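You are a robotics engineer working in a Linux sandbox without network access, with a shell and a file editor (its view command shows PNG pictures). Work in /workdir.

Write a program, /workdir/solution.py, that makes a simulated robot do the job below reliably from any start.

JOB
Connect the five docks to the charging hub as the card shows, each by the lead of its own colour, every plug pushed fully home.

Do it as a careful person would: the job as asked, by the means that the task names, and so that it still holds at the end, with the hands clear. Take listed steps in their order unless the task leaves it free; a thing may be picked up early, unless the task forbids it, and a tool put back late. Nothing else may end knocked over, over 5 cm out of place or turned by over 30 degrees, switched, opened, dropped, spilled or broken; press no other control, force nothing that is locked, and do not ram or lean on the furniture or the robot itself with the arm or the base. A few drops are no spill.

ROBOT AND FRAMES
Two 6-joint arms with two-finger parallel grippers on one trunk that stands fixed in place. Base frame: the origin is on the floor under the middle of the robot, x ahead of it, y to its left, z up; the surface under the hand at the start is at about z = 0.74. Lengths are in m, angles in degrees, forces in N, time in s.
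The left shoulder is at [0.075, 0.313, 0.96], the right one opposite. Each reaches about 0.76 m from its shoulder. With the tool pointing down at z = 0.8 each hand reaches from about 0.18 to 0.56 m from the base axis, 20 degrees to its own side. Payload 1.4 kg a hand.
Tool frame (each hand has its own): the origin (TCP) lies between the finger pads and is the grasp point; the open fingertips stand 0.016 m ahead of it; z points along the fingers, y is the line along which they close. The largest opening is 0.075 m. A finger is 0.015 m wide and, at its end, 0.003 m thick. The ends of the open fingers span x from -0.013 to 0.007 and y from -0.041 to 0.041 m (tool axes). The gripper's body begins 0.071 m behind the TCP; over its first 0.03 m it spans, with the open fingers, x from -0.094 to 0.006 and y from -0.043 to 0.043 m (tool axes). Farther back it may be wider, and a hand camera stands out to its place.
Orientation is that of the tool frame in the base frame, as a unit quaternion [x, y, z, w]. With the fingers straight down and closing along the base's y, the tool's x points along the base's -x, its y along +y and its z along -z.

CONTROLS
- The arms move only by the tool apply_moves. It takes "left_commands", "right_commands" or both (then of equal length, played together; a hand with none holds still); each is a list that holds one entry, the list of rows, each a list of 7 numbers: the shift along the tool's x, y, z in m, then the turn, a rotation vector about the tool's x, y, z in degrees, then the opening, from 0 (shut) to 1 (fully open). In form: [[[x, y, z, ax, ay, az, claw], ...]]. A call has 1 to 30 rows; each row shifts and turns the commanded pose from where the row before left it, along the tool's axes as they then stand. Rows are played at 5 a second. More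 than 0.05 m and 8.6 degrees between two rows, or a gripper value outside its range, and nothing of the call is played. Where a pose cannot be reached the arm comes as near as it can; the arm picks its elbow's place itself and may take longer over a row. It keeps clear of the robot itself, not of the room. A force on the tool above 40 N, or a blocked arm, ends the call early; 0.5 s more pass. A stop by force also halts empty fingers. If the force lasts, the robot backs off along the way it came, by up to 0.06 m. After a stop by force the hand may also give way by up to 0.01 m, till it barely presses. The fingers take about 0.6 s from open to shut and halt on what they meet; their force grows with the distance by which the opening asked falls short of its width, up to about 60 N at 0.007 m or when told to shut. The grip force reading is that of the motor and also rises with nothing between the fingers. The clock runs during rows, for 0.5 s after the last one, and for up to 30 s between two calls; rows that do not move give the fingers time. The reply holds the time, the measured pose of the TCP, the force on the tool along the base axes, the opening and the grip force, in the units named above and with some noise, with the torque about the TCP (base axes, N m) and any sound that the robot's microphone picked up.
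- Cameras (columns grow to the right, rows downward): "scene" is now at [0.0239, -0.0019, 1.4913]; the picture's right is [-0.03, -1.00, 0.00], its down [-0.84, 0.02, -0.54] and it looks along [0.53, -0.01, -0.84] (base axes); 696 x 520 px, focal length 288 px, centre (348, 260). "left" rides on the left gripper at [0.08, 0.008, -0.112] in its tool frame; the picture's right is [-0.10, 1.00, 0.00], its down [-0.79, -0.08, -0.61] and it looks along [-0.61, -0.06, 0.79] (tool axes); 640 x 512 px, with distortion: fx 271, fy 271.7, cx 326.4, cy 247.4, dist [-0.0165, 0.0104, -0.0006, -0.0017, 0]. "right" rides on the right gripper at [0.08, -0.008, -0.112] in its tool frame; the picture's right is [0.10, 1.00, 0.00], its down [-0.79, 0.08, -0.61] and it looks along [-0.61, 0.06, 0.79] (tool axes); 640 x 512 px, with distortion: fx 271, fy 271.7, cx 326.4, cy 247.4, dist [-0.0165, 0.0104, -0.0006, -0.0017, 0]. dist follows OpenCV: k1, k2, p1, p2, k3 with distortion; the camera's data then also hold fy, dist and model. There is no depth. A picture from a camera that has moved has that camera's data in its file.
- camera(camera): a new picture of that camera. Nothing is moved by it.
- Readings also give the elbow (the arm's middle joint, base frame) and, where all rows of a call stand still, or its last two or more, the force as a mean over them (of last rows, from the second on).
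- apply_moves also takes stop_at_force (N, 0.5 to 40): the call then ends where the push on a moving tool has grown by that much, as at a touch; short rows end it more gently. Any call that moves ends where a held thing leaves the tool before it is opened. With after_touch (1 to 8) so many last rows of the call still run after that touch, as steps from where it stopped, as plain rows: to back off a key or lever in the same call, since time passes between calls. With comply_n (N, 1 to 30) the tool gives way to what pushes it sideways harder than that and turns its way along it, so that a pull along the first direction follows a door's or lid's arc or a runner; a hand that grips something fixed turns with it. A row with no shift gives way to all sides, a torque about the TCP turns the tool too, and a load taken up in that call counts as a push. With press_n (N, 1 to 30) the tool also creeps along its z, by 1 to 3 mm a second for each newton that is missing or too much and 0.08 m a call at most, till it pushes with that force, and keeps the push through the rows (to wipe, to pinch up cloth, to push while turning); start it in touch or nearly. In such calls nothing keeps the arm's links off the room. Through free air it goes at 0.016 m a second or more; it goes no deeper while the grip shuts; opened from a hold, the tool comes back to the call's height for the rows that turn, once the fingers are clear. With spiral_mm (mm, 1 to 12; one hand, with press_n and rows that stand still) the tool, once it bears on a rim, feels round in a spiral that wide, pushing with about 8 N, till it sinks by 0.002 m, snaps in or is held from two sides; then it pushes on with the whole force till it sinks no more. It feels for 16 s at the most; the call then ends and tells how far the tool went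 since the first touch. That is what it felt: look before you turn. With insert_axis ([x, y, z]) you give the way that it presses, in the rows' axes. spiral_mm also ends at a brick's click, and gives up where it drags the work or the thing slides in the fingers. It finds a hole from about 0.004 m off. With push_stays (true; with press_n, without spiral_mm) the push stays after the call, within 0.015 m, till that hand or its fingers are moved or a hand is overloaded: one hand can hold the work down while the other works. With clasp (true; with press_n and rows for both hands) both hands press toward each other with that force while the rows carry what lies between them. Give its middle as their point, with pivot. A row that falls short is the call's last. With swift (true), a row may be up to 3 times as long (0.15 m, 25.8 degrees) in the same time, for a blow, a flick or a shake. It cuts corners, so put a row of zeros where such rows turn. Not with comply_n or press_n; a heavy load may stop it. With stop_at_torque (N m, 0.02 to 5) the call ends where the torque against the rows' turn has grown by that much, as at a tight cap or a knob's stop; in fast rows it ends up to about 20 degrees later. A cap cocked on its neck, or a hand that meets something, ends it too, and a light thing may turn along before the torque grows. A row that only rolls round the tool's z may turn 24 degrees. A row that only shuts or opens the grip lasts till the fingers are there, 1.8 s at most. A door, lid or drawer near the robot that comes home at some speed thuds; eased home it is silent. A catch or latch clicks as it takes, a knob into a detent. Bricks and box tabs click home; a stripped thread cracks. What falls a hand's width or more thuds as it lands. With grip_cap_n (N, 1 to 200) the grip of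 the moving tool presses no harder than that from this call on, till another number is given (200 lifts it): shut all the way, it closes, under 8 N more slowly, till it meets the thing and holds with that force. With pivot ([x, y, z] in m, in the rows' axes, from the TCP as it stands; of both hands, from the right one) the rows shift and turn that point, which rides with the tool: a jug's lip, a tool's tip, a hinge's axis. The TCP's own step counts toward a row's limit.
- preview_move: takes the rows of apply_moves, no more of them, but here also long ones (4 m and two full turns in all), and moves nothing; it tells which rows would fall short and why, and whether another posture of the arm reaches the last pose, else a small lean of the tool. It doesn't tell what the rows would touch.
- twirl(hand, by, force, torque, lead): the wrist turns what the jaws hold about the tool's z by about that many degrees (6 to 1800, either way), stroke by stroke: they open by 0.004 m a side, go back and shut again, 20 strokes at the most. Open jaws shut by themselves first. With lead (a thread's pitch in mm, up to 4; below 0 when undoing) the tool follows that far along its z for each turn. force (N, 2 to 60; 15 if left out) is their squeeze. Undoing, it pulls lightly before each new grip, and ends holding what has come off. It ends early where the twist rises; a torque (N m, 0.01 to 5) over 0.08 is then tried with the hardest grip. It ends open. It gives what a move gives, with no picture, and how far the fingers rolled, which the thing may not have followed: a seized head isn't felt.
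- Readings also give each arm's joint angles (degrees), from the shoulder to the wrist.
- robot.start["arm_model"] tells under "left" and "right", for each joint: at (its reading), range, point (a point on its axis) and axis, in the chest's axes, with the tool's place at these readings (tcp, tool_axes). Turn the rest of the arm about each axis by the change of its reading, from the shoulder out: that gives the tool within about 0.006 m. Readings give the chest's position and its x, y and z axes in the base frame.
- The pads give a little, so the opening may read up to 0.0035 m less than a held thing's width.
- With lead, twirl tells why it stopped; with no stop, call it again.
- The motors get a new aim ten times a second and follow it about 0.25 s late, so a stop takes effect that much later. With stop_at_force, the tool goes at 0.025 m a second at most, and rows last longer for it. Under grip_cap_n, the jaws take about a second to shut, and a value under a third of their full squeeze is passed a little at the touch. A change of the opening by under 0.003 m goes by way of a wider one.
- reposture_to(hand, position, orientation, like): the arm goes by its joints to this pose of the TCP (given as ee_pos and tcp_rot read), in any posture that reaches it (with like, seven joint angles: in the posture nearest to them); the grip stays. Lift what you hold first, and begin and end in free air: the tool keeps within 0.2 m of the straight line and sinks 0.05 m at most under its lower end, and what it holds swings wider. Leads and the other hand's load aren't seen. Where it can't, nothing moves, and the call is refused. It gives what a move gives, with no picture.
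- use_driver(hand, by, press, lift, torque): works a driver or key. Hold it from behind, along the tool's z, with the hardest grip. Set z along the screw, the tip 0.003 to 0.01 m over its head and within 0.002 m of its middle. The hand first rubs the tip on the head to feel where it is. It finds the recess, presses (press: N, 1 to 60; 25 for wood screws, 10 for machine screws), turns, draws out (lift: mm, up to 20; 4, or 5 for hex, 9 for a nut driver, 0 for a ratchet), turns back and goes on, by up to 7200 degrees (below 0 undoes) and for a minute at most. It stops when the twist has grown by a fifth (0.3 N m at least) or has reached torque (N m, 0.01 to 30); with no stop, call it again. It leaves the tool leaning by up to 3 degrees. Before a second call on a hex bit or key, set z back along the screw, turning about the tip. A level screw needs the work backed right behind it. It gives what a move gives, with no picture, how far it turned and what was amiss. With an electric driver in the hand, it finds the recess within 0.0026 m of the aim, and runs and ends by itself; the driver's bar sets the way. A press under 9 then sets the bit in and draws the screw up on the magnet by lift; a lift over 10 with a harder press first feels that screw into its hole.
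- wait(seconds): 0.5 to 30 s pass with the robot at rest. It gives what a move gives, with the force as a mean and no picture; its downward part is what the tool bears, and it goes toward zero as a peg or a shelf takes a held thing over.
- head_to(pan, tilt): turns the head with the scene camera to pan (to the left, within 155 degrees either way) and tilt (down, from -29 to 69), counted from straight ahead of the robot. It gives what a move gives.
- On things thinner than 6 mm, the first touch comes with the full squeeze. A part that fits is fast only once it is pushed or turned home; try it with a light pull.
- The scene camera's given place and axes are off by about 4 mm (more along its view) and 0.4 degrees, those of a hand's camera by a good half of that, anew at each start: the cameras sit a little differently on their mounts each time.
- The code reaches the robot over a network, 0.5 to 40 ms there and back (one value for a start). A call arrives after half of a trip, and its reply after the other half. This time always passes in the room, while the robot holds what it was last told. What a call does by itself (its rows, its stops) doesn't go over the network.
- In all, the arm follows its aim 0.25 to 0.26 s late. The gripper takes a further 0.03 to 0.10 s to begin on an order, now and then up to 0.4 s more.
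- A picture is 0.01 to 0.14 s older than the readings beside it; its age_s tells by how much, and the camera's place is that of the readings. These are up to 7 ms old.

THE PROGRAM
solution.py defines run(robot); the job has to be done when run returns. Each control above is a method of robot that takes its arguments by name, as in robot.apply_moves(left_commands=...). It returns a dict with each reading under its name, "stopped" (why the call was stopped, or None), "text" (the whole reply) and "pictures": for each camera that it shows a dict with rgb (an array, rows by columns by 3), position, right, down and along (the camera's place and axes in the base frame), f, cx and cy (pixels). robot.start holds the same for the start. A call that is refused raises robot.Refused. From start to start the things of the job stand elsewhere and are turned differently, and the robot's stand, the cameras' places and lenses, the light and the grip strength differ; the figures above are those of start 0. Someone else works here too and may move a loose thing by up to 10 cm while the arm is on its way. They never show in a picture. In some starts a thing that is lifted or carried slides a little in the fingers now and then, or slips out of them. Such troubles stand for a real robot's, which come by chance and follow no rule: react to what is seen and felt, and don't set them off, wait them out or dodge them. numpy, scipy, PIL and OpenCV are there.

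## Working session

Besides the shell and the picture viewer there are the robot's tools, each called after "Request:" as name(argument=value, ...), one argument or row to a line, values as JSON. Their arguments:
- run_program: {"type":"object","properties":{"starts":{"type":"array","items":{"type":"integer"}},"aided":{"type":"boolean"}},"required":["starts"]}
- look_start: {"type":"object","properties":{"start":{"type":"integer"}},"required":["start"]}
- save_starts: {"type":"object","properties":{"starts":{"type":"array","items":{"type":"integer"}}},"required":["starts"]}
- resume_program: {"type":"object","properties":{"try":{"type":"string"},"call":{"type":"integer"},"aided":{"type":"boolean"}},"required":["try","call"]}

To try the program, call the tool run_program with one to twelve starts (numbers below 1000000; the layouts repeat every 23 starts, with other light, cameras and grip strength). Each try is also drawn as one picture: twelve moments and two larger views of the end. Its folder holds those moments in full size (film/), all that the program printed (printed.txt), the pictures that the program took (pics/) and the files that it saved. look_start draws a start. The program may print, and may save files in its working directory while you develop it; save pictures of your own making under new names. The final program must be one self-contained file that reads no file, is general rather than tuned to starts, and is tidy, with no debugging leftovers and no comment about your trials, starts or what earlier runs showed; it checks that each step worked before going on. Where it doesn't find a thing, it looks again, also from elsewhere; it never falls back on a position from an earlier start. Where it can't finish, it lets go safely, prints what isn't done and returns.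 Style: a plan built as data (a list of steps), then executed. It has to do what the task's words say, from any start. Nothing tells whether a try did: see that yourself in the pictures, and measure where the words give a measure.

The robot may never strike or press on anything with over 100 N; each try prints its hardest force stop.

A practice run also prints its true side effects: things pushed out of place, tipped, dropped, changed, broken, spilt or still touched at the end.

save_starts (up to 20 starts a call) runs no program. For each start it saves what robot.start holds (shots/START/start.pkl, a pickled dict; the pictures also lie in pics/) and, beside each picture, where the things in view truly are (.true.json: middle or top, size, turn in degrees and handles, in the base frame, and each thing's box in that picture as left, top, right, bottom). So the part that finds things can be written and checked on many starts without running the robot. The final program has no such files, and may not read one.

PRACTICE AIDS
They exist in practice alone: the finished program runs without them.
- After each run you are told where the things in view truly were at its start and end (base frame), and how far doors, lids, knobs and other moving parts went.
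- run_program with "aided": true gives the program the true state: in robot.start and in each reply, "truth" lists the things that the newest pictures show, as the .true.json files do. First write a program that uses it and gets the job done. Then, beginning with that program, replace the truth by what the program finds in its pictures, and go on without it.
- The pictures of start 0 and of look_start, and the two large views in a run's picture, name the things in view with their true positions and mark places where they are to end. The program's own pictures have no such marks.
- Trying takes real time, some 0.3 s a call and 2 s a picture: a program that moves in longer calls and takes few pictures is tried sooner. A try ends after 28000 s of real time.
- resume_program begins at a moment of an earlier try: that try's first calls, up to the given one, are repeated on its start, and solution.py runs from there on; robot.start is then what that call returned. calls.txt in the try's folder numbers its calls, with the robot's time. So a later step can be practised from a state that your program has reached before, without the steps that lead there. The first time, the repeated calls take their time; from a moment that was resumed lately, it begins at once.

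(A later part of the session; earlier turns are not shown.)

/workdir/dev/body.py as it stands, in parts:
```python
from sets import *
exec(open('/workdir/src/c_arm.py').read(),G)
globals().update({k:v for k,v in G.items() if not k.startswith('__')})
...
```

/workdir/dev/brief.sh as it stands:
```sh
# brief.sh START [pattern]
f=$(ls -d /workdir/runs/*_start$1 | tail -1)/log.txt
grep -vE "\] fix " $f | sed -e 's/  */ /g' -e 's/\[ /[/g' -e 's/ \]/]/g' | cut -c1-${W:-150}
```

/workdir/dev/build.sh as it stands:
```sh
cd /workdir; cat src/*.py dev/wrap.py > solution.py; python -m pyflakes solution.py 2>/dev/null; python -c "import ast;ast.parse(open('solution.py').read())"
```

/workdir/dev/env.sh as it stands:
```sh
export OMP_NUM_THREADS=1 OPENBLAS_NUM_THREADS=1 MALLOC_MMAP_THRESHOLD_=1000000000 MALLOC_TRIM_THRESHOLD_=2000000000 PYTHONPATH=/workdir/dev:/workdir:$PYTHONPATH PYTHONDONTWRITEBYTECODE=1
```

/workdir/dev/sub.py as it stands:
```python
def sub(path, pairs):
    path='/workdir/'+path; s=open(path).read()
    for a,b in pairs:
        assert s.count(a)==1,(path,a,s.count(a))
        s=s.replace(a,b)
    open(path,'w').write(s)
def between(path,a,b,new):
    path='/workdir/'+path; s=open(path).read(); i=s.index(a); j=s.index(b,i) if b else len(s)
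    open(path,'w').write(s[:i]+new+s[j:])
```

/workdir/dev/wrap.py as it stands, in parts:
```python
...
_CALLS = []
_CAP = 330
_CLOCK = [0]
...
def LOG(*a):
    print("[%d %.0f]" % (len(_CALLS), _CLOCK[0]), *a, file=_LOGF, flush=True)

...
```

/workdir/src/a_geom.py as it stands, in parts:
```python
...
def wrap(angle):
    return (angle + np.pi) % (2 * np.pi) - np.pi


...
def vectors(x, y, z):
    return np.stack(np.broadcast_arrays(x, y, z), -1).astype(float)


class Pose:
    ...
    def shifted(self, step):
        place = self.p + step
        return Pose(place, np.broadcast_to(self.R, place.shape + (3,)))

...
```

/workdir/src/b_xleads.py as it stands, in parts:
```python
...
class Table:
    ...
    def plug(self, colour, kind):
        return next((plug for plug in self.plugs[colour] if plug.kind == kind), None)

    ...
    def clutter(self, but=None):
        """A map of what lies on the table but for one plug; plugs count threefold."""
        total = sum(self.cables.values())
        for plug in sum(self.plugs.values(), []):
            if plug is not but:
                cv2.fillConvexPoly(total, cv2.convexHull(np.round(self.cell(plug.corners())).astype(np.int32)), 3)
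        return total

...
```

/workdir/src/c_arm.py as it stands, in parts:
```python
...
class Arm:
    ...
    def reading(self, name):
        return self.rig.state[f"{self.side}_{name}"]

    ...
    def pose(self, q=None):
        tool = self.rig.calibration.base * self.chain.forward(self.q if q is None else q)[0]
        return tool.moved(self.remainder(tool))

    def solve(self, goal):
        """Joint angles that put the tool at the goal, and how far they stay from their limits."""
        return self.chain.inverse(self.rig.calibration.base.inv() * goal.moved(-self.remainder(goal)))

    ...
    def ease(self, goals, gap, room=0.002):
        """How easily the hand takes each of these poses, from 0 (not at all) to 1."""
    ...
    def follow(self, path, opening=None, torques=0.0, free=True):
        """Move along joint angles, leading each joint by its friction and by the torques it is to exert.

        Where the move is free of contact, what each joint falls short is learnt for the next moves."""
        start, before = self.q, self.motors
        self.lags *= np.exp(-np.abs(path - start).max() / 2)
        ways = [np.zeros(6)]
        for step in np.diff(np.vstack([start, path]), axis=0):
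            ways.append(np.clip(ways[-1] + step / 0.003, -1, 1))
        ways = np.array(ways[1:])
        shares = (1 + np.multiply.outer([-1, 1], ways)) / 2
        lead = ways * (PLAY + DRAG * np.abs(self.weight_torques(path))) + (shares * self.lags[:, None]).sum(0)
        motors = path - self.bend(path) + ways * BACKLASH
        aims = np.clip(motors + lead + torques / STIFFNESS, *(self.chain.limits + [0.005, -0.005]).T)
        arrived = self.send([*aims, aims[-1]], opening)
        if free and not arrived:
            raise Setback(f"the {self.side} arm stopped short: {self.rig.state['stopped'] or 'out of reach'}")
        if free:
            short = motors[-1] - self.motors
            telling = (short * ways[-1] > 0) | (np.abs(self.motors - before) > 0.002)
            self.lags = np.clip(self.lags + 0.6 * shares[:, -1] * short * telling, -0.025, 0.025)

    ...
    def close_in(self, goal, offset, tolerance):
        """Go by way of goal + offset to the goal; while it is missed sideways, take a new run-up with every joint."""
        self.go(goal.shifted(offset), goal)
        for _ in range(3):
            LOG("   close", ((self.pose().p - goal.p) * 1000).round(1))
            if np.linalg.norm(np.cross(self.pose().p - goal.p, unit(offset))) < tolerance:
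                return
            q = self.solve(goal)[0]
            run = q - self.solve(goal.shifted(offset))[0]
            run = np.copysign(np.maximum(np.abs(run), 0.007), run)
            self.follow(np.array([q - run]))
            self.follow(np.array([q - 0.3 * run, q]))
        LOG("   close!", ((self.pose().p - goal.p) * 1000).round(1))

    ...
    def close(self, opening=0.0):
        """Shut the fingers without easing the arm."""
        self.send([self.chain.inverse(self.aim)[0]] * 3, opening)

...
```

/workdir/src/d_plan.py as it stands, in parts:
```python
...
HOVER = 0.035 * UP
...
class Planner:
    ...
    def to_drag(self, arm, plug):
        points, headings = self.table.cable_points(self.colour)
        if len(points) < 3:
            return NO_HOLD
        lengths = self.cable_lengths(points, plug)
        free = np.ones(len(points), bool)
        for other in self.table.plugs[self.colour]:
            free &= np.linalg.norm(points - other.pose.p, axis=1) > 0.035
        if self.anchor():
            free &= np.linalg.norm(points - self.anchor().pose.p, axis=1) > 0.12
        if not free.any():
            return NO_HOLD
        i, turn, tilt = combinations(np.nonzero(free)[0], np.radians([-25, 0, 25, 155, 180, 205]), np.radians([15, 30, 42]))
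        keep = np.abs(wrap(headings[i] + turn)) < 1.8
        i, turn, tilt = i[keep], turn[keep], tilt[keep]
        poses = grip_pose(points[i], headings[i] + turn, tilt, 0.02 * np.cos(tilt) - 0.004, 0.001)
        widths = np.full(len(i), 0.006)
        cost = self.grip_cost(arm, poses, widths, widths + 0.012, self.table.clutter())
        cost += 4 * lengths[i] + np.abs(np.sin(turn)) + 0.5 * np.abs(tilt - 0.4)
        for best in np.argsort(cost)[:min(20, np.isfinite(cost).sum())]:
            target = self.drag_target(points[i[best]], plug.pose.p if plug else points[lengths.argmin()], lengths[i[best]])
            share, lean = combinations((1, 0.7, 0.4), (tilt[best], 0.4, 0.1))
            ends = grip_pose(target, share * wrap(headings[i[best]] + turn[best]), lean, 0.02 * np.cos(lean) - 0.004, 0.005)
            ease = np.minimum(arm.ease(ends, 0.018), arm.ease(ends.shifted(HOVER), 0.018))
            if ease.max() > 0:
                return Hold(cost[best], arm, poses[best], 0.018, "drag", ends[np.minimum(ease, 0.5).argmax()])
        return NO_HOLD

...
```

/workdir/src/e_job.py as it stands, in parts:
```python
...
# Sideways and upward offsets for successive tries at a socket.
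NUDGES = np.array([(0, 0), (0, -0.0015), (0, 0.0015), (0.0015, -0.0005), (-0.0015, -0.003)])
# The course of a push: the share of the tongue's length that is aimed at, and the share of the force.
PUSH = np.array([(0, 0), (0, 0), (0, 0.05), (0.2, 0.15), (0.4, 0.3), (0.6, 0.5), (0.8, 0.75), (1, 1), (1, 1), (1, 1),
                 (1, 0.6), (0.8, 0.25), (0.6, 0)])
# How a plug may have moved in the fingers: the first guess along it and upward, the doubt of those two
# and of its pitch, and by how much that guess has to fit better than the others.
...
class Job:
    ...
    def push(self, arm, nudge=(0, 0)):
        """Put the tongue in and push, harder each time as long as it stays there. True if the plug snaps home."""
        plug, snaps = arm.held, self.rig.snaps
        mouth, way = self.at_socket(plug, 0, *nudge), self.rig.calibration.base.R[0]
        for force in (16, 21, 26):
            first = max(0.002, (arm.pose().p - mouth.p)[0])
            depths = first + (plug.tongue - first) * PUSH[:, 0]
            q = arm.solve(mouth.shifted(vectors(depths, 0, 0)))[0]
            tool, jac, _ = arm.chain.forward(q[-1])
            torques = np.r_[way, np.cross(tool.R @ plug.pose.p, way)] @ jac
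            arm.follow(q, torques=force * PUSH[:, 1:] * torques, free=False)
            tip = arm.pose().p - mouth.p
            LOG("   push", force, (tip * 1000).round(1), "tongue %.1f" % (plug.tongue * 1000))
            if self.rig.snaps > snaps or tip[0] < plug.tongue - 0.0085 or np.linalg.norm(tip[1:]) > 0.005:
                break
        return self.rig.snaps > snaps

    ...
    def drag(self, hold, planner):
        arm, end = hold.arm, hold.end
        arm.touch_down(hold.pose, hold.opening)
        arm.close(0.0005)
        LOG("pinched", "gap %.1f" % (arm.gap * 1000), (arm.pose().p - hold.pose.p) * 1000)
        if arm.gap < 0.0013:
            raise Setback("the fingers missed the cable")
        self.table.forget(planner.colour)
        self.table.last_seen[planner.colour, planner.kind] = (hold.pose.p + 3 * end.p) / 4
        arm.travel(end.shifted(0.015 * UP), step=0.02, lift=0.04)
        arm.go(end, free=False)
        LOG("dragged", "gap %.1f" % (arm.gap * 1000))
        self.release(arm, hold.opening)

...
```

```bash
cd /workdir; . dev/env.sh; W=190 sh dev/brief.sh 92 | tail -70; python dev/show.py 0.6 3 - 92:f6 f7 f8 f9 f10 f11
```

```text
[59 135] down 0.008 [0.3 -0.4 -4.2]
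[60 136] down 0.014 [0.4 0.1 -4.7]
[61 138] took gap 17.1 [-0.4875 0.2899 -1.0401] height -0.0 plug z 4.6
[63 139] held 0 fit 0.71 [0.3 0.1 -0.1] [-0.2 0. 0.4] front 5.4 rear z -5.7 | free 0.72 [0.9 0.1 -0.8]
[66 147] held 0 fit 0.73 [-0. -0.3 0.3] [-0. -1.8 -0.4] front 5.5 rear z -5.6 | free 0.73 [-0.5 -0.3 0.6]
[69 151] close [0.7 1.3 -0.9]
[71 153] close [1.6 1.5 -0.3]
[73 155] close [0.4 0.5 -0.7]
[74 159] push 16 [1.5 -0.1 -0.2] tongue 9.5
[75 163] push 21 [1.6 0.1 -0.5] tongue 9.5
[76 167] push 26 [1.3 -0.4 -0.4] tongue 9.5
[78 169] held 0 fit 0.76 [-0.3 -0. 0.2] [0.1 -0.1 -0.2] front 5.7 rear z -5.7 | free 0.76 [-0.7 0. 0.4]
[81 173] close [0.5 -0.3 0.4]
[82 176] push 16 [1.3 0.9 -2.6] tongue 9.5
[83 181] push 21 [1. 0.1 -1.4] tongue 9.5
[85 183] held 0 fit 0.81 [-0.2 -0. 0.1] [0.1 0.2 -0.] front 5.9 rear z -5.8 | free 0.82 [-0.7 -0. 0.4]
[88 186] close [-1.5 1.9 -1.2]
[90 188] close [0.2 1.3 -0.7]
[92 190] close [0.2 0. -0.6]
[93 194] heard: snap
[93 194] push 16 [8.2 -0.2 -0.2] tongue 9.5
[93 194] SEATED blue hub
[97 201] seen 1 bd81(121,385,z6,a23) rh92(202,326,z6,a-78) rd91(282,343,z6,a-77) oh94(56,-316,z5,a102) od90(137,-300,z5,a102) gh94(-135,-307,z6,a115) gd93(-59,-271,z6,a115)
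[99 207] hover insert bd88(120,386,z3,a22) [-0.9613 -5.8268 -2.8196]
[99 207] HOLD blue dock insert left cost 3.0 [0.1067 0.3875 0.0184] tilt 30 heading -8 None
[100 210] close [-0. -0.5 -0.2]
[101 212] down 0.008 [-0.3 -0.4 -4.9]
[102 213] down 0.014 [-0.5 -0.1 -5.3]
[103 214] took gap 13.0 [3.6017 2.3781 -1.2757] height -0.2 plug z 2.7
[105 216] held 0 fit 0.47 [6.3 -0.6 0.9] [0. -2. -0.5] front 3.1 rear z -6.3 | free 0.47 [1.1 -0.5 1.9]
[107 220] held 0 fit 0.68 [2.6 -0.1 0.2] [-0. 0.4 0.] front 0.5 rear z -6.6 | free 0.68 [1. -0.1 1.1]
[110 224] close [-0.7 -1. -0.8]
[112 226] close [0.2 -0.7 -0.7]
[113 230] push 16 [-3.4 -0.4 -3.3] tongue 6.5
[115 232] held 0 fit 0.68 [0.2 0. -0.] [-0. -0. 0.1] front 0.3 rear z -6.6 | free 0.68 [0.3 0. -0.1]
[118 236] close [0.4 0.3 -0.1]
[119 240] push 16 [-3.1 -0.6 -2.8] tongue 6.5
[121 242] held 0 fit 0.68 [0. -0. 0.] [0. 0. 0.1] front 0.3 rear z -6.6 | free 0.68 [-0.1 -0. 0.]
[124 246] close [-0.5 0.5 0.]
[125 250] heard: snap
[125 250] push 16 [3.1 -0.2 0.1] tongue 6.5
[125 250] SEATED blue dock
[129 258] hover drag rd80(192,342,z7,a-79) rh91(282,343,z6,a-77) [-1.5124 -2.434 -5.3892]
[131 262] hover drag rd80(193,340,z7,a-77) rh69(272,354,z4,a-76) [-0.3572 -8.2669 -1.8062]
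[133 268] hover drag rd80(193,340,z7,a-77) rh69(272,354,z4,a-76) [-3.001 6.3699 0.0232]
[133 268] HOLD red hub drag left cost 5.8 [0.175 0.5031 0.0176] tilt 42 heading -19 [-0.1387 0.5696 0.0216]
[134 270] close [1.1 1.8 1.2]
[135 272] down 0.008 [0.4 2.2 -5.3]
[136 273] down 0.014 [4.7 2.9 -5.2]
[137 274] pinched gap 0.1 [5.6481 2.6607 -2.0601]
[137 274] PRINT connect red hub: the fingers missed the cable
[141 279] hover drag rd80(197,342,z8,a-79) rh69(279,352,z4,a-74) [0.1571 -9.4786 -2.8668]
[143 283] hover drag rh86(205,326,z2,a-76) rd71(279,347,z4,a-70) [-3.1132 2.9342 -5.9839]
[143 283] HOLD red hub drag left cost 5.1 [0.2172 0.3716 0.0176] tilt 42 heading -23 [-0.0799 0.4839 0.0216]
[144 287] close [0.8 -0.3 -0.5]
[145 288] down 0.008 [2.4 0.1 -6.]
[146 290] down 0.014 [3.3 0.8 -7.2]
[147 291] pinched gap 0.0 [4.3077 -0.031 -0.9154]
[147 291] PRINT connect red hub: the fingers missed the cable
[151 296] hover drag rh89(203,324,z4,a-59) rd77(285,346,z5,a-73) [1.3458 -0.6313 -0.4348]
[153 300] hover drag rd91(282,349,z5,a-68) rh89(203,324,z4,a-59) [-8.1978 -0.1523 -9.252]
[153 300] HOLD red hub drag left cost 4.8 [0.1311 0.4292 0.0184] tilt 30 heading -60 [-0.1393 0.5384 0.0216]
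[154 303] close [-2.8 -0.3 -2.1]
[155 304] down 0.008 [-0.4 -0.5 -1.2]
[156 306] pinched gap 1.3 [0.374 -0.2406 -1.111]
[158 312] dragged gap 0.1
[162 319] seen 0 rdS86(72,445,z7,a11) rh64(-76,381,z6,a-32) oh94(56,-316,z5,a102) od90(137,-300,z5,a102) gh94(-135,-307,z6,a115) gd93(-59,-271,z6,a115)
[164 327] hover insert rdS86(72,444,z7,a15) [-0.8091 -1.2577 -0.4828]
[165 334] PRINT CAPPED
[165 334] real 786 cpu 78
```

View /workdir/dev/v.png

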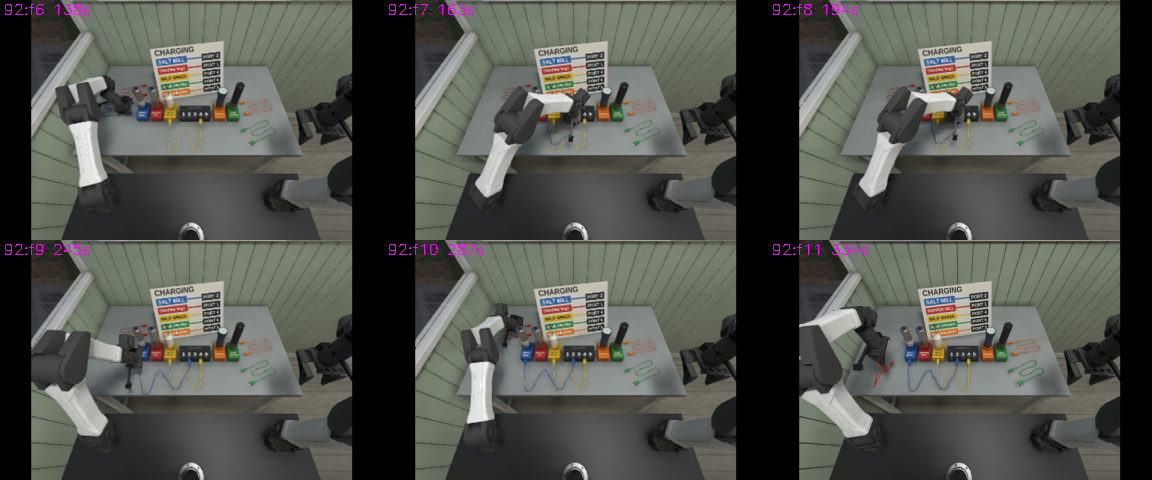

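```bash
cd /workdir; . dev/env.sh; python dev/show.py 0.9 2 - 92:153 162 164 f11
```

```text
(no output)
```

View /workdir/dev/v.png

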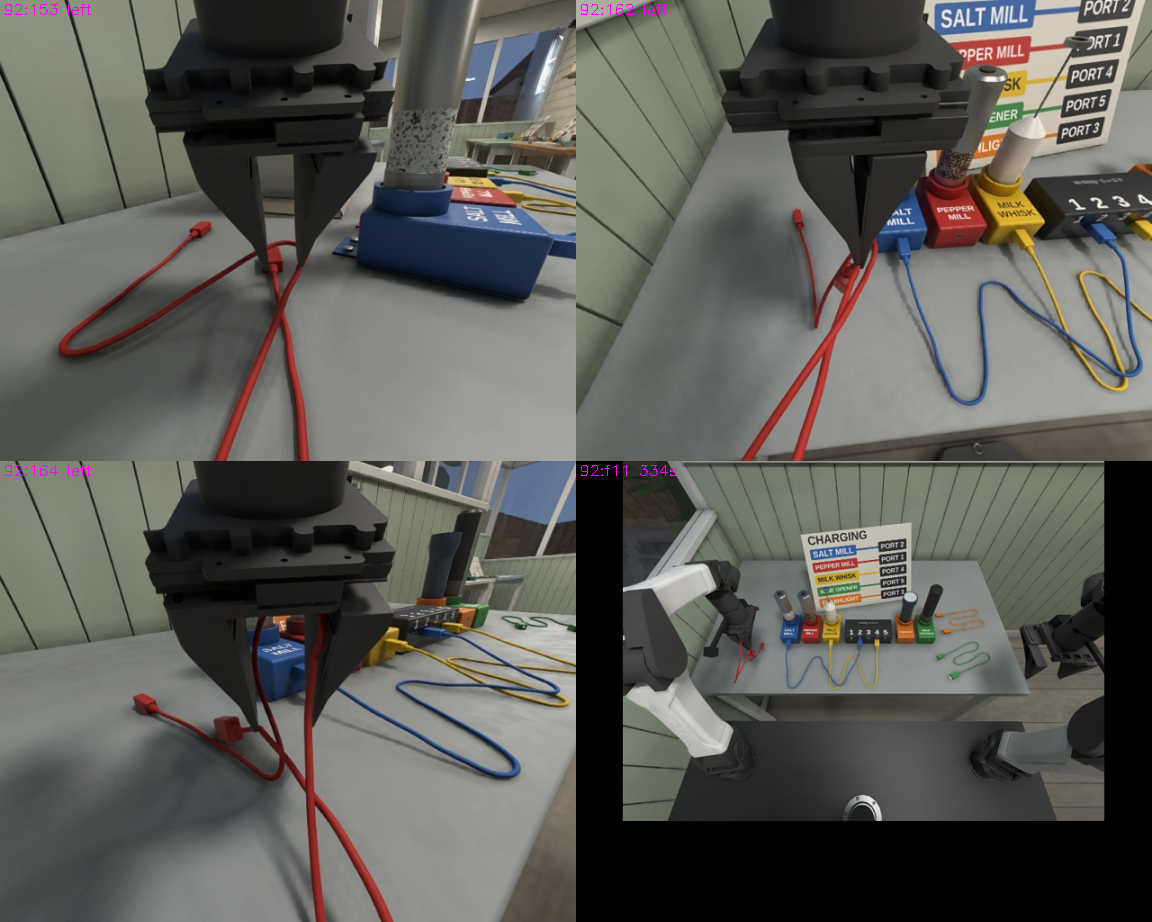

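```bash
cd /workdir; for s in 122 127 92; do echo == $s; W=100 sh dev/brief.sh $s | grep -E "push|close|held|took" | sed -e 's/ | free.*//' | cut -c1-90 | paste -sd' ' | sed -e 's/\[[0-9]* [0-9]*\] //g' -e 's/took/\ntook/g' | sed -e 's/held [0-9] fit [0-9.]* \[[^]]*\] \[[^]]*\] front \([-0-9.]*\) rear z [-0-9.]*/F\1/g' -e 's/tongue//g' -e 's/close/c/g' | cut -c1-420; done
```

```text
== 122
c [0. -0.3 0.2] 
took gap 16.9 [1.3966 -0.2015 -0.6131] height 0.4 plug z 6.0 F5.9 F5.6 c [0.7 -0. -0.6] push 16 [8.6 0.5 -0.9]  9.5 c [0.4 0. 0.] 
took gap 13.0 [1.8409 -0.3275 -0.7391] height 0.3 plug z 6.3 F8.7 F7.1 c [-0.8 0. -0.1] push 16 [7.6 0.2 -0.3]  10.5 c [0. -0.3 -0.6] 
took gap 17.0 [-0.3171 -0.0609 -2.2442] height -1.2 plug z 5.9 F5.1 F5.4 c [-0.6 1.4 -1.3] c [1.2 -0.9 0.] push 16 [7.5 0.2 0.1]  9.5 c [-0.8 0.9 -2.8] 
took gap 12.9 [1.4743 1.6672 -2.8159] height -1.8 plug z 5.2 F5.9 F5.2 c [-0.4 -0.3 -0.3] push 16 [4.7 0.9 -1.]  6.5 c [0.4 1.7 0.6] 
took gap 17.2 [-2.6564 1.4284 -0.9343] height 0.1 plug z 3.9 F0.9 F1.0 c [1. -1.5 -1.2] c [0.8 2.7 0.4] c [-1.4 -0.1 -0.8] push 16 [7.2 0.9 -0.5]  9.5 c [0.6 0.3 -0.3] 
took gap 13.1 [5.3894 -0.9601 -1.0608] height -0.0 plug z 3.1 F0.4 F-1.7 c [-1.3 -0.5 -1.] push 16 [5.4 0.8 -1.]  6.5 c [1. -0. 0.1] 
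took gap 16.7 [1.7181 0.2777 -1.6727] height -0.7 plug z 4.4 F3.7 F4.0 c [-2.1 -0.4 -0.9] push 16 [8.1 -0.7 -0.6]  9.5 c [0.4 -0. 0.6] 
took gap 13.0 [0.4853 -0.1566 -1.5889] height -0.6 plug z 4.7 F6.8 F6.5 c [-1.2 -0.3 -0.9] push 16 [9.6 0.5 -0.8]  10.5 c [-0.7 0. -0.7]
== 127
c [-0.7 0.4 0.4] 
took gap 17.0 [0.5329 0.8474 -1.745] height -0.7 plug z 5.5 F7.0 F8.0 c [-2.2 1.4 -0.8] c [1.6 3.1 -0.7] c [0.5 -0.4 0.6] push 16 [9.3 1.6 1.]  9.5 c [-1.1 0.1 0.2] 
took gap 12.9 [0.4979 0.1519 -1.3766] height -0.4 plug z 6.2 F6.0 F5.9 c [-1.8 1.1 -2.] c [-0. -0.5 1.] push 16 [8.4 -0. 0.1]  10.5 c [2.8 1.9 0.9] c [2.5 0.5 -0.1] 
took gap 16.7 [1.7868 1.1887 -2.4407] height -1.4 plug z 5.9 F3.6 F4.0 c [0.9 1.9 -1.] c [0. 1.9 0.3] c [-0.3 2.7 -1.5] c! [0.2 3.4 -1.] push 16 [1. 1.6 -4.1]  9.5 F4.3 c [0. 2.4 -3.3] c [0.7 1.1 -3.] c [0.3 0.7 1.1] c! [-1.3 -0. -0.9] push 16 [0.7 -1.6 -0.4]  9.5 F4.7 c [2.1 0.7 0.9] push 16 [8.1 -0.7 -0.2]  9.5 c [-0.6 -0. 0.7] 
took gap 12.9 [1.0396 0.3788 -1.7135] height -0.7 plug z 5.1 F7.3 F8.5 c [-1.5 -0.3 -1.4] c [-0.9 0.5 -0.6] push 16 [2.9 1.9 -0.3]  6.5 c [0.2 0.7 1.3] 
took gap 17.1 [-0.6591 -0.091 -1.312] height -0.3 plug z 6.4 F5.0 F6.5 c [-0.8 2.7 -1.2] c [4. 1.3 0.4] c [-0.7 1.6 -2.9] c! [-3. -1.3 -1.6] push 16 [1. -0.9 -0.]  9.5 push 21 [8.9 -0.6 0.1]  9.5 c [-1.5 4.4 -2.5] c [0.4 -2.7 2.4] 
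took gap 12.9 [2.6162 0.5548 -1.7743] height -0.8 plug z 4.9 F7.7 F7.1 c [-0.3 1.3 -0.3] c [-0.4 1.4 -0.3] c [-0.9 -0.8 0.2] push 16 [-1.4 1. -3.2]  6.5 push 21 [-1.2 1.3 -3.1]  6.5 push 26 [0.9 2.4 -0.9]  6.5 F7.1 c [0.9 3.6 -1.3] c [2.6 -0.5 1.6] c [-0.2 1.6 1.] c! [1.1 1.4 -0.3] push 16 [-2.1 1.7 -2.6]  6.5 F6.3
== 92
c [-0.4 -0. -0.5] 
took gap 17.1 [1.173 -0.698 -2.0854] height -1.1 plug z 5.8 F5.1 F4.2 c [-1. 2.1 -1.8] c [1. 0.2 -0.1] push 16 [9.6 -0.3 0.4]  9.5 c [0.8 -0.1 0.2] 
took gap 12.8 [-0.1439 0.928 -1.9695] height -1.0 plug z 6.2 F5.2 F5.3 c [-0.4 0.5 -0.3] push 16 [9.5 -0.5 -0.3]  10.5 c [-1.4 -1. -1.7] 
took gap 17.1 [-0.4875 0.2899 -1.0401] height -0.0 plug z 4.6 F5.4 F5.5 c [0.7 1.3 -0.9] c [1.6 1.5 -0.3] c [0.4 0.5 -0.7] push 16 [1.5 -0.1 -0.2]  9.5 push 21 [1.6 0.1 -0.5]  9.5 push 26 [1.3 -0.4 -0.4]  9.5 F5.7 c [0.5 -0.3 0.4] push 16 [1.3 0.9 -2.6]  9.5 push 21 [1. 0.1 -1.4]  9.5 F5.9 c [-1.5 1.9 -1.2] c [0.2 1.3 -0.7] c [0.2 0. -0.6] push 16 [8.2 -0.2 -0.2]  9.5 c [-0. -0.5 -0.2] 
took gap 13.0 [3.6017 2.3781 -1.2757] height -0.2 plug z 2.7 F3.1 F0.5 c [-0.7 -1. -0.8] c [0.2 -0.7 -0.7] push 16 [-3.4 -0.4 -3.3]  6.5 F0.3 c [0.4 0.3 -0.1] push 16 [-3.1 -0.6 -2.8]  6.5 F0.3 c [-0.5 0.5 0.] push 16 [3.1 -0.2 0.1]  6.5 c [1.1 1.8 1.2] c [0.8 -0.3 -0.5] c [-2.8 -0.3 -2.1]
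```

```bash
cd /workdir; . dev/env.sh; python - <<'E'
from sub import *
sub('src/e_job.py',[
("NUDGES = np.array([(0, 0), (0, -0.0015), (0, 0.0015), (0.0015, -0.0005), (-0.0015, -0.003)])",
 "NUDGES = np.array([(0, 0.0012), (0, 0.0025), (0, 0), (-0.0015, 0.0012), (0.0015, 0.0012)])"),
("""# The course of a push: the share of the tongue's length that is aimed at, and the share of the force.
PUSH = np.array([(0, 0), (0, 0), (0, 0.05), (0.2, 0.15), (0.4, 0.3), (0.6, 0.5), (0.8, 0.75), (1, 1), (1, 1), (1, 1),
                 (1, 0.6), (0.8, 0.25), (0.6, 0)])""",
"""# The course of a push: the depth that the tongue's tip is aimed at, and the share of the force.
PUSH = np.array([(0.001, 0), (0.004, 0), (0.007, 0), (0.01, 0), (0.01, 0.08), (0.01, 0.2), (0.01, 0.4), (0.01, 0.7),
                 (0.01, 1), (0.01, 1), (0.01, 1), (0.009, 0.6), (0.008, 0.25), (0.006, 0)])"""),
("""        for force in (16, 21, 26):
            first = max(0.002, (arm.pose().p - mouth.p)[0])
            depths = first + (plug.tongue - first) * PUSH[:, 0]
            q = arm.solve(mouth.shifted(vectors(depths, 0, 0)))[0]
""","""        for force in (15, 20, 25):
            depths = np.maximum(PUSH[:, 0], (arm.pose().p - mouth.p)[0])
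            q = arm.solve(mouth.shifted(vectors(depths, 0, 0)))[0]
"""),
("tip[0] < plug.tongue - 0.0085 or","tip[0] < max(plug.tongue - 0.0085, -0.001) or"),
("""        arm.close(0.0005)
        LOG("pinched", "gap %.1f" % (arm.gap * 1000), (arm.pose().p - hold.pose.p) * 1000)
        if arm.gap < 0.0013:
""","""        arm.close(PINCH)
        LOG("pinched", "gap %.2f grip %.1f" % (arm.gap * 1000, arm.reading("grasp_force")), (arm.pose().p - hold.pose.p) * 1000)
        if arm.gap < PINCH + 0.0002:
"""),
("""        LOG("dragged", "gap %.1f" % (arm.gap * 1000))""","""        LOG("dragged", "gap %.2f grip %.1f" % (arm.gap * 1000, arm.reading("grasp_force")))"""),
("# How a plug may have moved","# The opening that holds a cable without crushing it.\nPINCH = 0.0019\n# How a plug may have moved"),
])
sub('src/c_arm.py',[("np.maximum(np.abs(run), 0.007)","np.maximum(np.abs(run), 0.011)"),
("self.lags + 0.6 * shares","self.lags + 0.5 * shares")])
sub('src/d_plan.py',[("np.radians([-25, 0, 25, 155, 180, 205])","np.radians([-40, -20, 0, 20, 40, 140, 160, 180, 200, 220])")])
sub('dev/wrap.py',[("_CAP = 330","_CAP = 1100")])
E
grep -n "def exp\|^def run" dev/exp5.py | head; sed -n 1,80p dev/exp5.py; sh dev/build.sh
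```

```text
51:def run(robot):

def _exp(robot):
    job = Job(robot)
    job.carry_out([(1, job.park, "left"), (1, job.park, "right"), (2, job.find_scene), (2, job.calibrate, "left"), (2, job.look_over, 0), (2, job.look_over, 1)])
    arm = job.rig.arms["left"]; table = job.table
    def snap(tag):
        job.rig.call("camera", camera="left"); LOG("PIC", tag, "gap %.2f" % (arm.gap * 1000), "grip %.0f" % arm.reading("grasp_force"), "h %.1f" % (arm.pose()(REAR_CORNER)[2] * 1000))
    def pick(colour, tilt, turns, near=None):
        points, headings = table.cable_points(colour)
        free = np.ones(len(points), bool)
        for o in table.plugs[colour]: free &= np.linalg.norm(points - o.pose.p, axis=1) > 0.04
        i, turn = combinations(np.nonzero(free)[0], np.radians(np.r_[turns, np.array(turns) + 180]))
        keep = np.abs(wrap(headings[i] + turn)) < 1.8; i, turn = i[keep], turn[keep]
        t = np.full(len(i), np.radians(tilt))
        poses = grip_pose(points[i], headings[i] + turn, t, 0.02 * np.cos(t) - 0.001, 0.001)
        pl = Planner(job.rig, colour, "hub", Pose())
        w = np.full(len(i), 0.006)
        cost = pl.grip_cost(arm, poses, w, w + 0.014, table.clutter())
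        if near is not None: cost += 30 * np.linalg.norm(near.twist_to(poses) * Chain.SCALE, axis=1)
        if not np.isfinite(cost).any(): return None
        b = cost.argmin(); LOG("pick", colour, tilt, np.degrees(turn[b]), points[i[b]], np.degrees(wrap(headings[i[b]] + turn[b])), cost[b])
        return poses[b]
    for colour, tilt, turns, mode in VARIANTS:
      try:
        pose = pick(colour, tilt, turns)
        if pose is None: LOG("none", colour, tilt); continue
        arm.travel(pose.shifted(HOVER), opening=0.02, lift=0.07)
        table.take_in(arm.look(), [colour])
        pose = pick(colour, tilt, turns, pose)
        if pose is None: continue
        arm.touch_down(pose, 0.02)
        snap("down")
        if mode == "cap":
            job.rig.call("apply_moves", left_commands=[[[0, 0, 0, 0, 0, 0, 0.0]] * 7], grip_cap_n=12); arm.opening = 0
        else:
            arm.close(mode)
        snap("shut %s %s %s %s" % (colour, tilt, turns, mode))
        p = arm.pose()
        arm.go(p.shifted([0, 0, 0.012]), p.shifted([-0.025, 0, 0.02]), free=False)
        snap("lifted")
        arm.go(p.shifted([-0.01, 0, 0.006]), free=False)
        if mode == "cap": job.rig.call("apply_moves", left_commands=[[[0, 0, 0, 0, 0, 0, 0.2]] * 2], grip_cap_n=200)
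        job.release(arm, 0.016)
        table.forget(colour)
        job.look_over(1 if colour == "red" else 0)
      except Setback as e: LOG("setback", e)

VARIANTS = [("red", 42, [-10, 10], 0.0), ("red", 42, [-10, 10], 0.002), ("red", 42, [-10, 10], "cap"), ("red", 42, [-45, 45], 0.0), ("red", 42, [-45, 45], 0.002),
            ("red", 50, [-10, 10], 0.002), ("blue", 30, [0], 0.0), ("blue", 30, [0], 0.002), ("blue", 10, [0], 0.0), ("blue", 10, [0], 0.002)]
_full = run
def run(robot):
    (_exp if any(np.linalg.norm(np.array(robot.start["right_ee_pos"]) - p) < 0.002 for p in _WHO) else _full)(robot)
_WHO = [[0.2728, -0.4495, 1.0036], [0.3137, -0.1097, 0.9778]]
```

```bash
cd /workdir; . dev/env.sh; python - <<'E'
from sub import *
sub('src/d_plan.py',[("0.02 * np.cos(tilt) - 0.004, 0.001)","0.02 * np.cos(tilt) - 0.002, 0.001)"),
("0.02 * np.cos(lean) - 0.004, 0.005)","0.02 * np.cos(lean) - 0.002, 0.005)"),
("widths, widths + 0.012, self.table.clutter())","widths, widths + 0.014, self.table.clutter())"),
("np.minimum(arm.ease(ends, 0.018), arm.ease(ends.shifted(HOVER), 0.018))","np.minimum(arm.ease(ends, 0.02), arm.ease(ends.shifted(HOVER), 0.02))"),
("poses[best], 0.018, \"drag\"","poses[best], 0.02, \"drag\"")])
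E
sh dev/build.sh; cat dev/dry.py | head -60
```

```text
# kinematic stand-in: perfect motion, truth instead of pictures
from lib import *
import truth, sys, time, traceback
def dry(n,verbose=False):
    G={}; exec(''.join(open(f).read() for f in sorted(glob.glob('/workdir/src/*.py'))),G); g=type('g',(),G)
    Pose,rot,about,Rotation=G['Pose'],G['rot'],G['about'],G['Rotation']
    log=[]
    def LOG(*a):
        if verbose: print('[%.0f]'%F.clock,*a)
        if a[0]=='HOLD': log.append(a[1][0]+a[2][0]+':'+a[3][0]+a[4][0].upper()+a[5][5:])
    G['LOG']=LOG; G['print']=lambda *a:(('<<'+' '.join(a)+'>>') in log or log.append('<<'+' '.join(a)+'>>'),verbose and print(*a))
    o=truth.origin(n); P=truth.plugs(n)
    for c in G['COLOURS']:
        s=1 if c in('blue','red','yellow') else -1
        if (c,'hub') not in P: P[c,'hub']=((P[c,'dock'][0]-[0.085,0,0],P[c,'dock'][1]) if (c,'dock') in P else (np.array([0.15,0.38*s,0.006]),-1.57*s))
        if (c,'dock') not in P: P[c,'dock']=(P[c,'hub'][0]+[0.085,0,0],P[c,'hub'][1])
    W={k:Pose([*p[:2],0.0058],about(2,y)) for k,(p,y) in P.items()}
    class Fake:
        class Refused(Exception): pass
        def __init__(s):
            s.start=pickle.load(open(f'/workdir/shots/{n}/start.pkl','rb')); s.state=dict(s.start); s.clock=0; s.hold=None; s.rows=0; s.calls=0; s.pinch=None
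            s.ch={k:G['Chain'](s.start['arm_model'][k],Pose(s.start['chest position'],np.array(s.start['chest axes']).T)) for k in('left','right')}
        def apply_moves(s,**kw):
            st=s.state=dict(s.state); st['stopped']=None; st['text']=''
            for k in('left','right'):
                if k+'_commands' not in kw: continue
                arm=job.rig.arms[k]
                for r in kw[k+'_commands'][0]:
                    assert np.linalg.norm(r[:3])<=0.05 and np.linalg.norm(r[3:6])<=8.6
                s.clock+=0.5+0.2*len(kw[k+'_commands'][0]); s.calls+=1; assert s.clock<1000
                T=getattr(arm,'want',None); 
                if T is None: T=arm.aim
                st[k+'_ee_pos']=list(T.p); st[k+'_tcp_rot']=list(Rotation.from_matrix(T.R).as_quat())
                job.rig.state=st; gap=r[6]*0.075
                if job.table:
                    tool=arm.pose()
                    if gap<0.001 and s.hold is None and tool.p[2]<0.05:
                        for key,w in W.items():
                            if np.linalg.norm(w.p-tool([0,0,0.012]))<0.015: s.hold=(k,key,tool.inv()*w)
                        if s.hold is None and gap>0: 
                            if s.pinch is None: s.pinch=tool.p
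                            gap=0.002
                    if s.hold and s.hold[0]==k:
                        key=s.hold[1]; W[key]=tool*s.hold[2]
                        if gap>0.001:
                            s.hold=None
                            if W[key].p[2]<0.015: W[key]=Pose([*W[key].p[:2],0.0058],about(2,W[key].yaw))
                        else:
                            gap=G['PLUG_SIZE'][key[1]][1]-0.0005
                            if abs(W[key].p[0]+0.0137)<0.002 and W[key].p[2]>0.02: st['text']='heard: snap'
                    if s.pinch is not None and gap>0.003:
                        key=(s.colour,'dock' if (s.colour,'hub') in job.table.seated else 'hub'); W[key]=W[key].shifted((tool.p-s.pinch)*[1,1,0]); s.pinch=None
                st[k+'_finger_gap']=gap
            return st
        def head_to(s,**kw): return dict(s.state,text='',stopped=None)
        def camera(s,camera): return dict(pictures=s.start['pictures'],text='',stopped=None)
    F=Fake(); Arm,Job,Table=G['Arm'],G['Job'],G['Table']
    fol=Arm.follow
    def follow(self,path,opening=None,torques=0.0,free=True):
        self.want=self.chain.forward(path[-1]-self.bend(path[-1]))[0]
```

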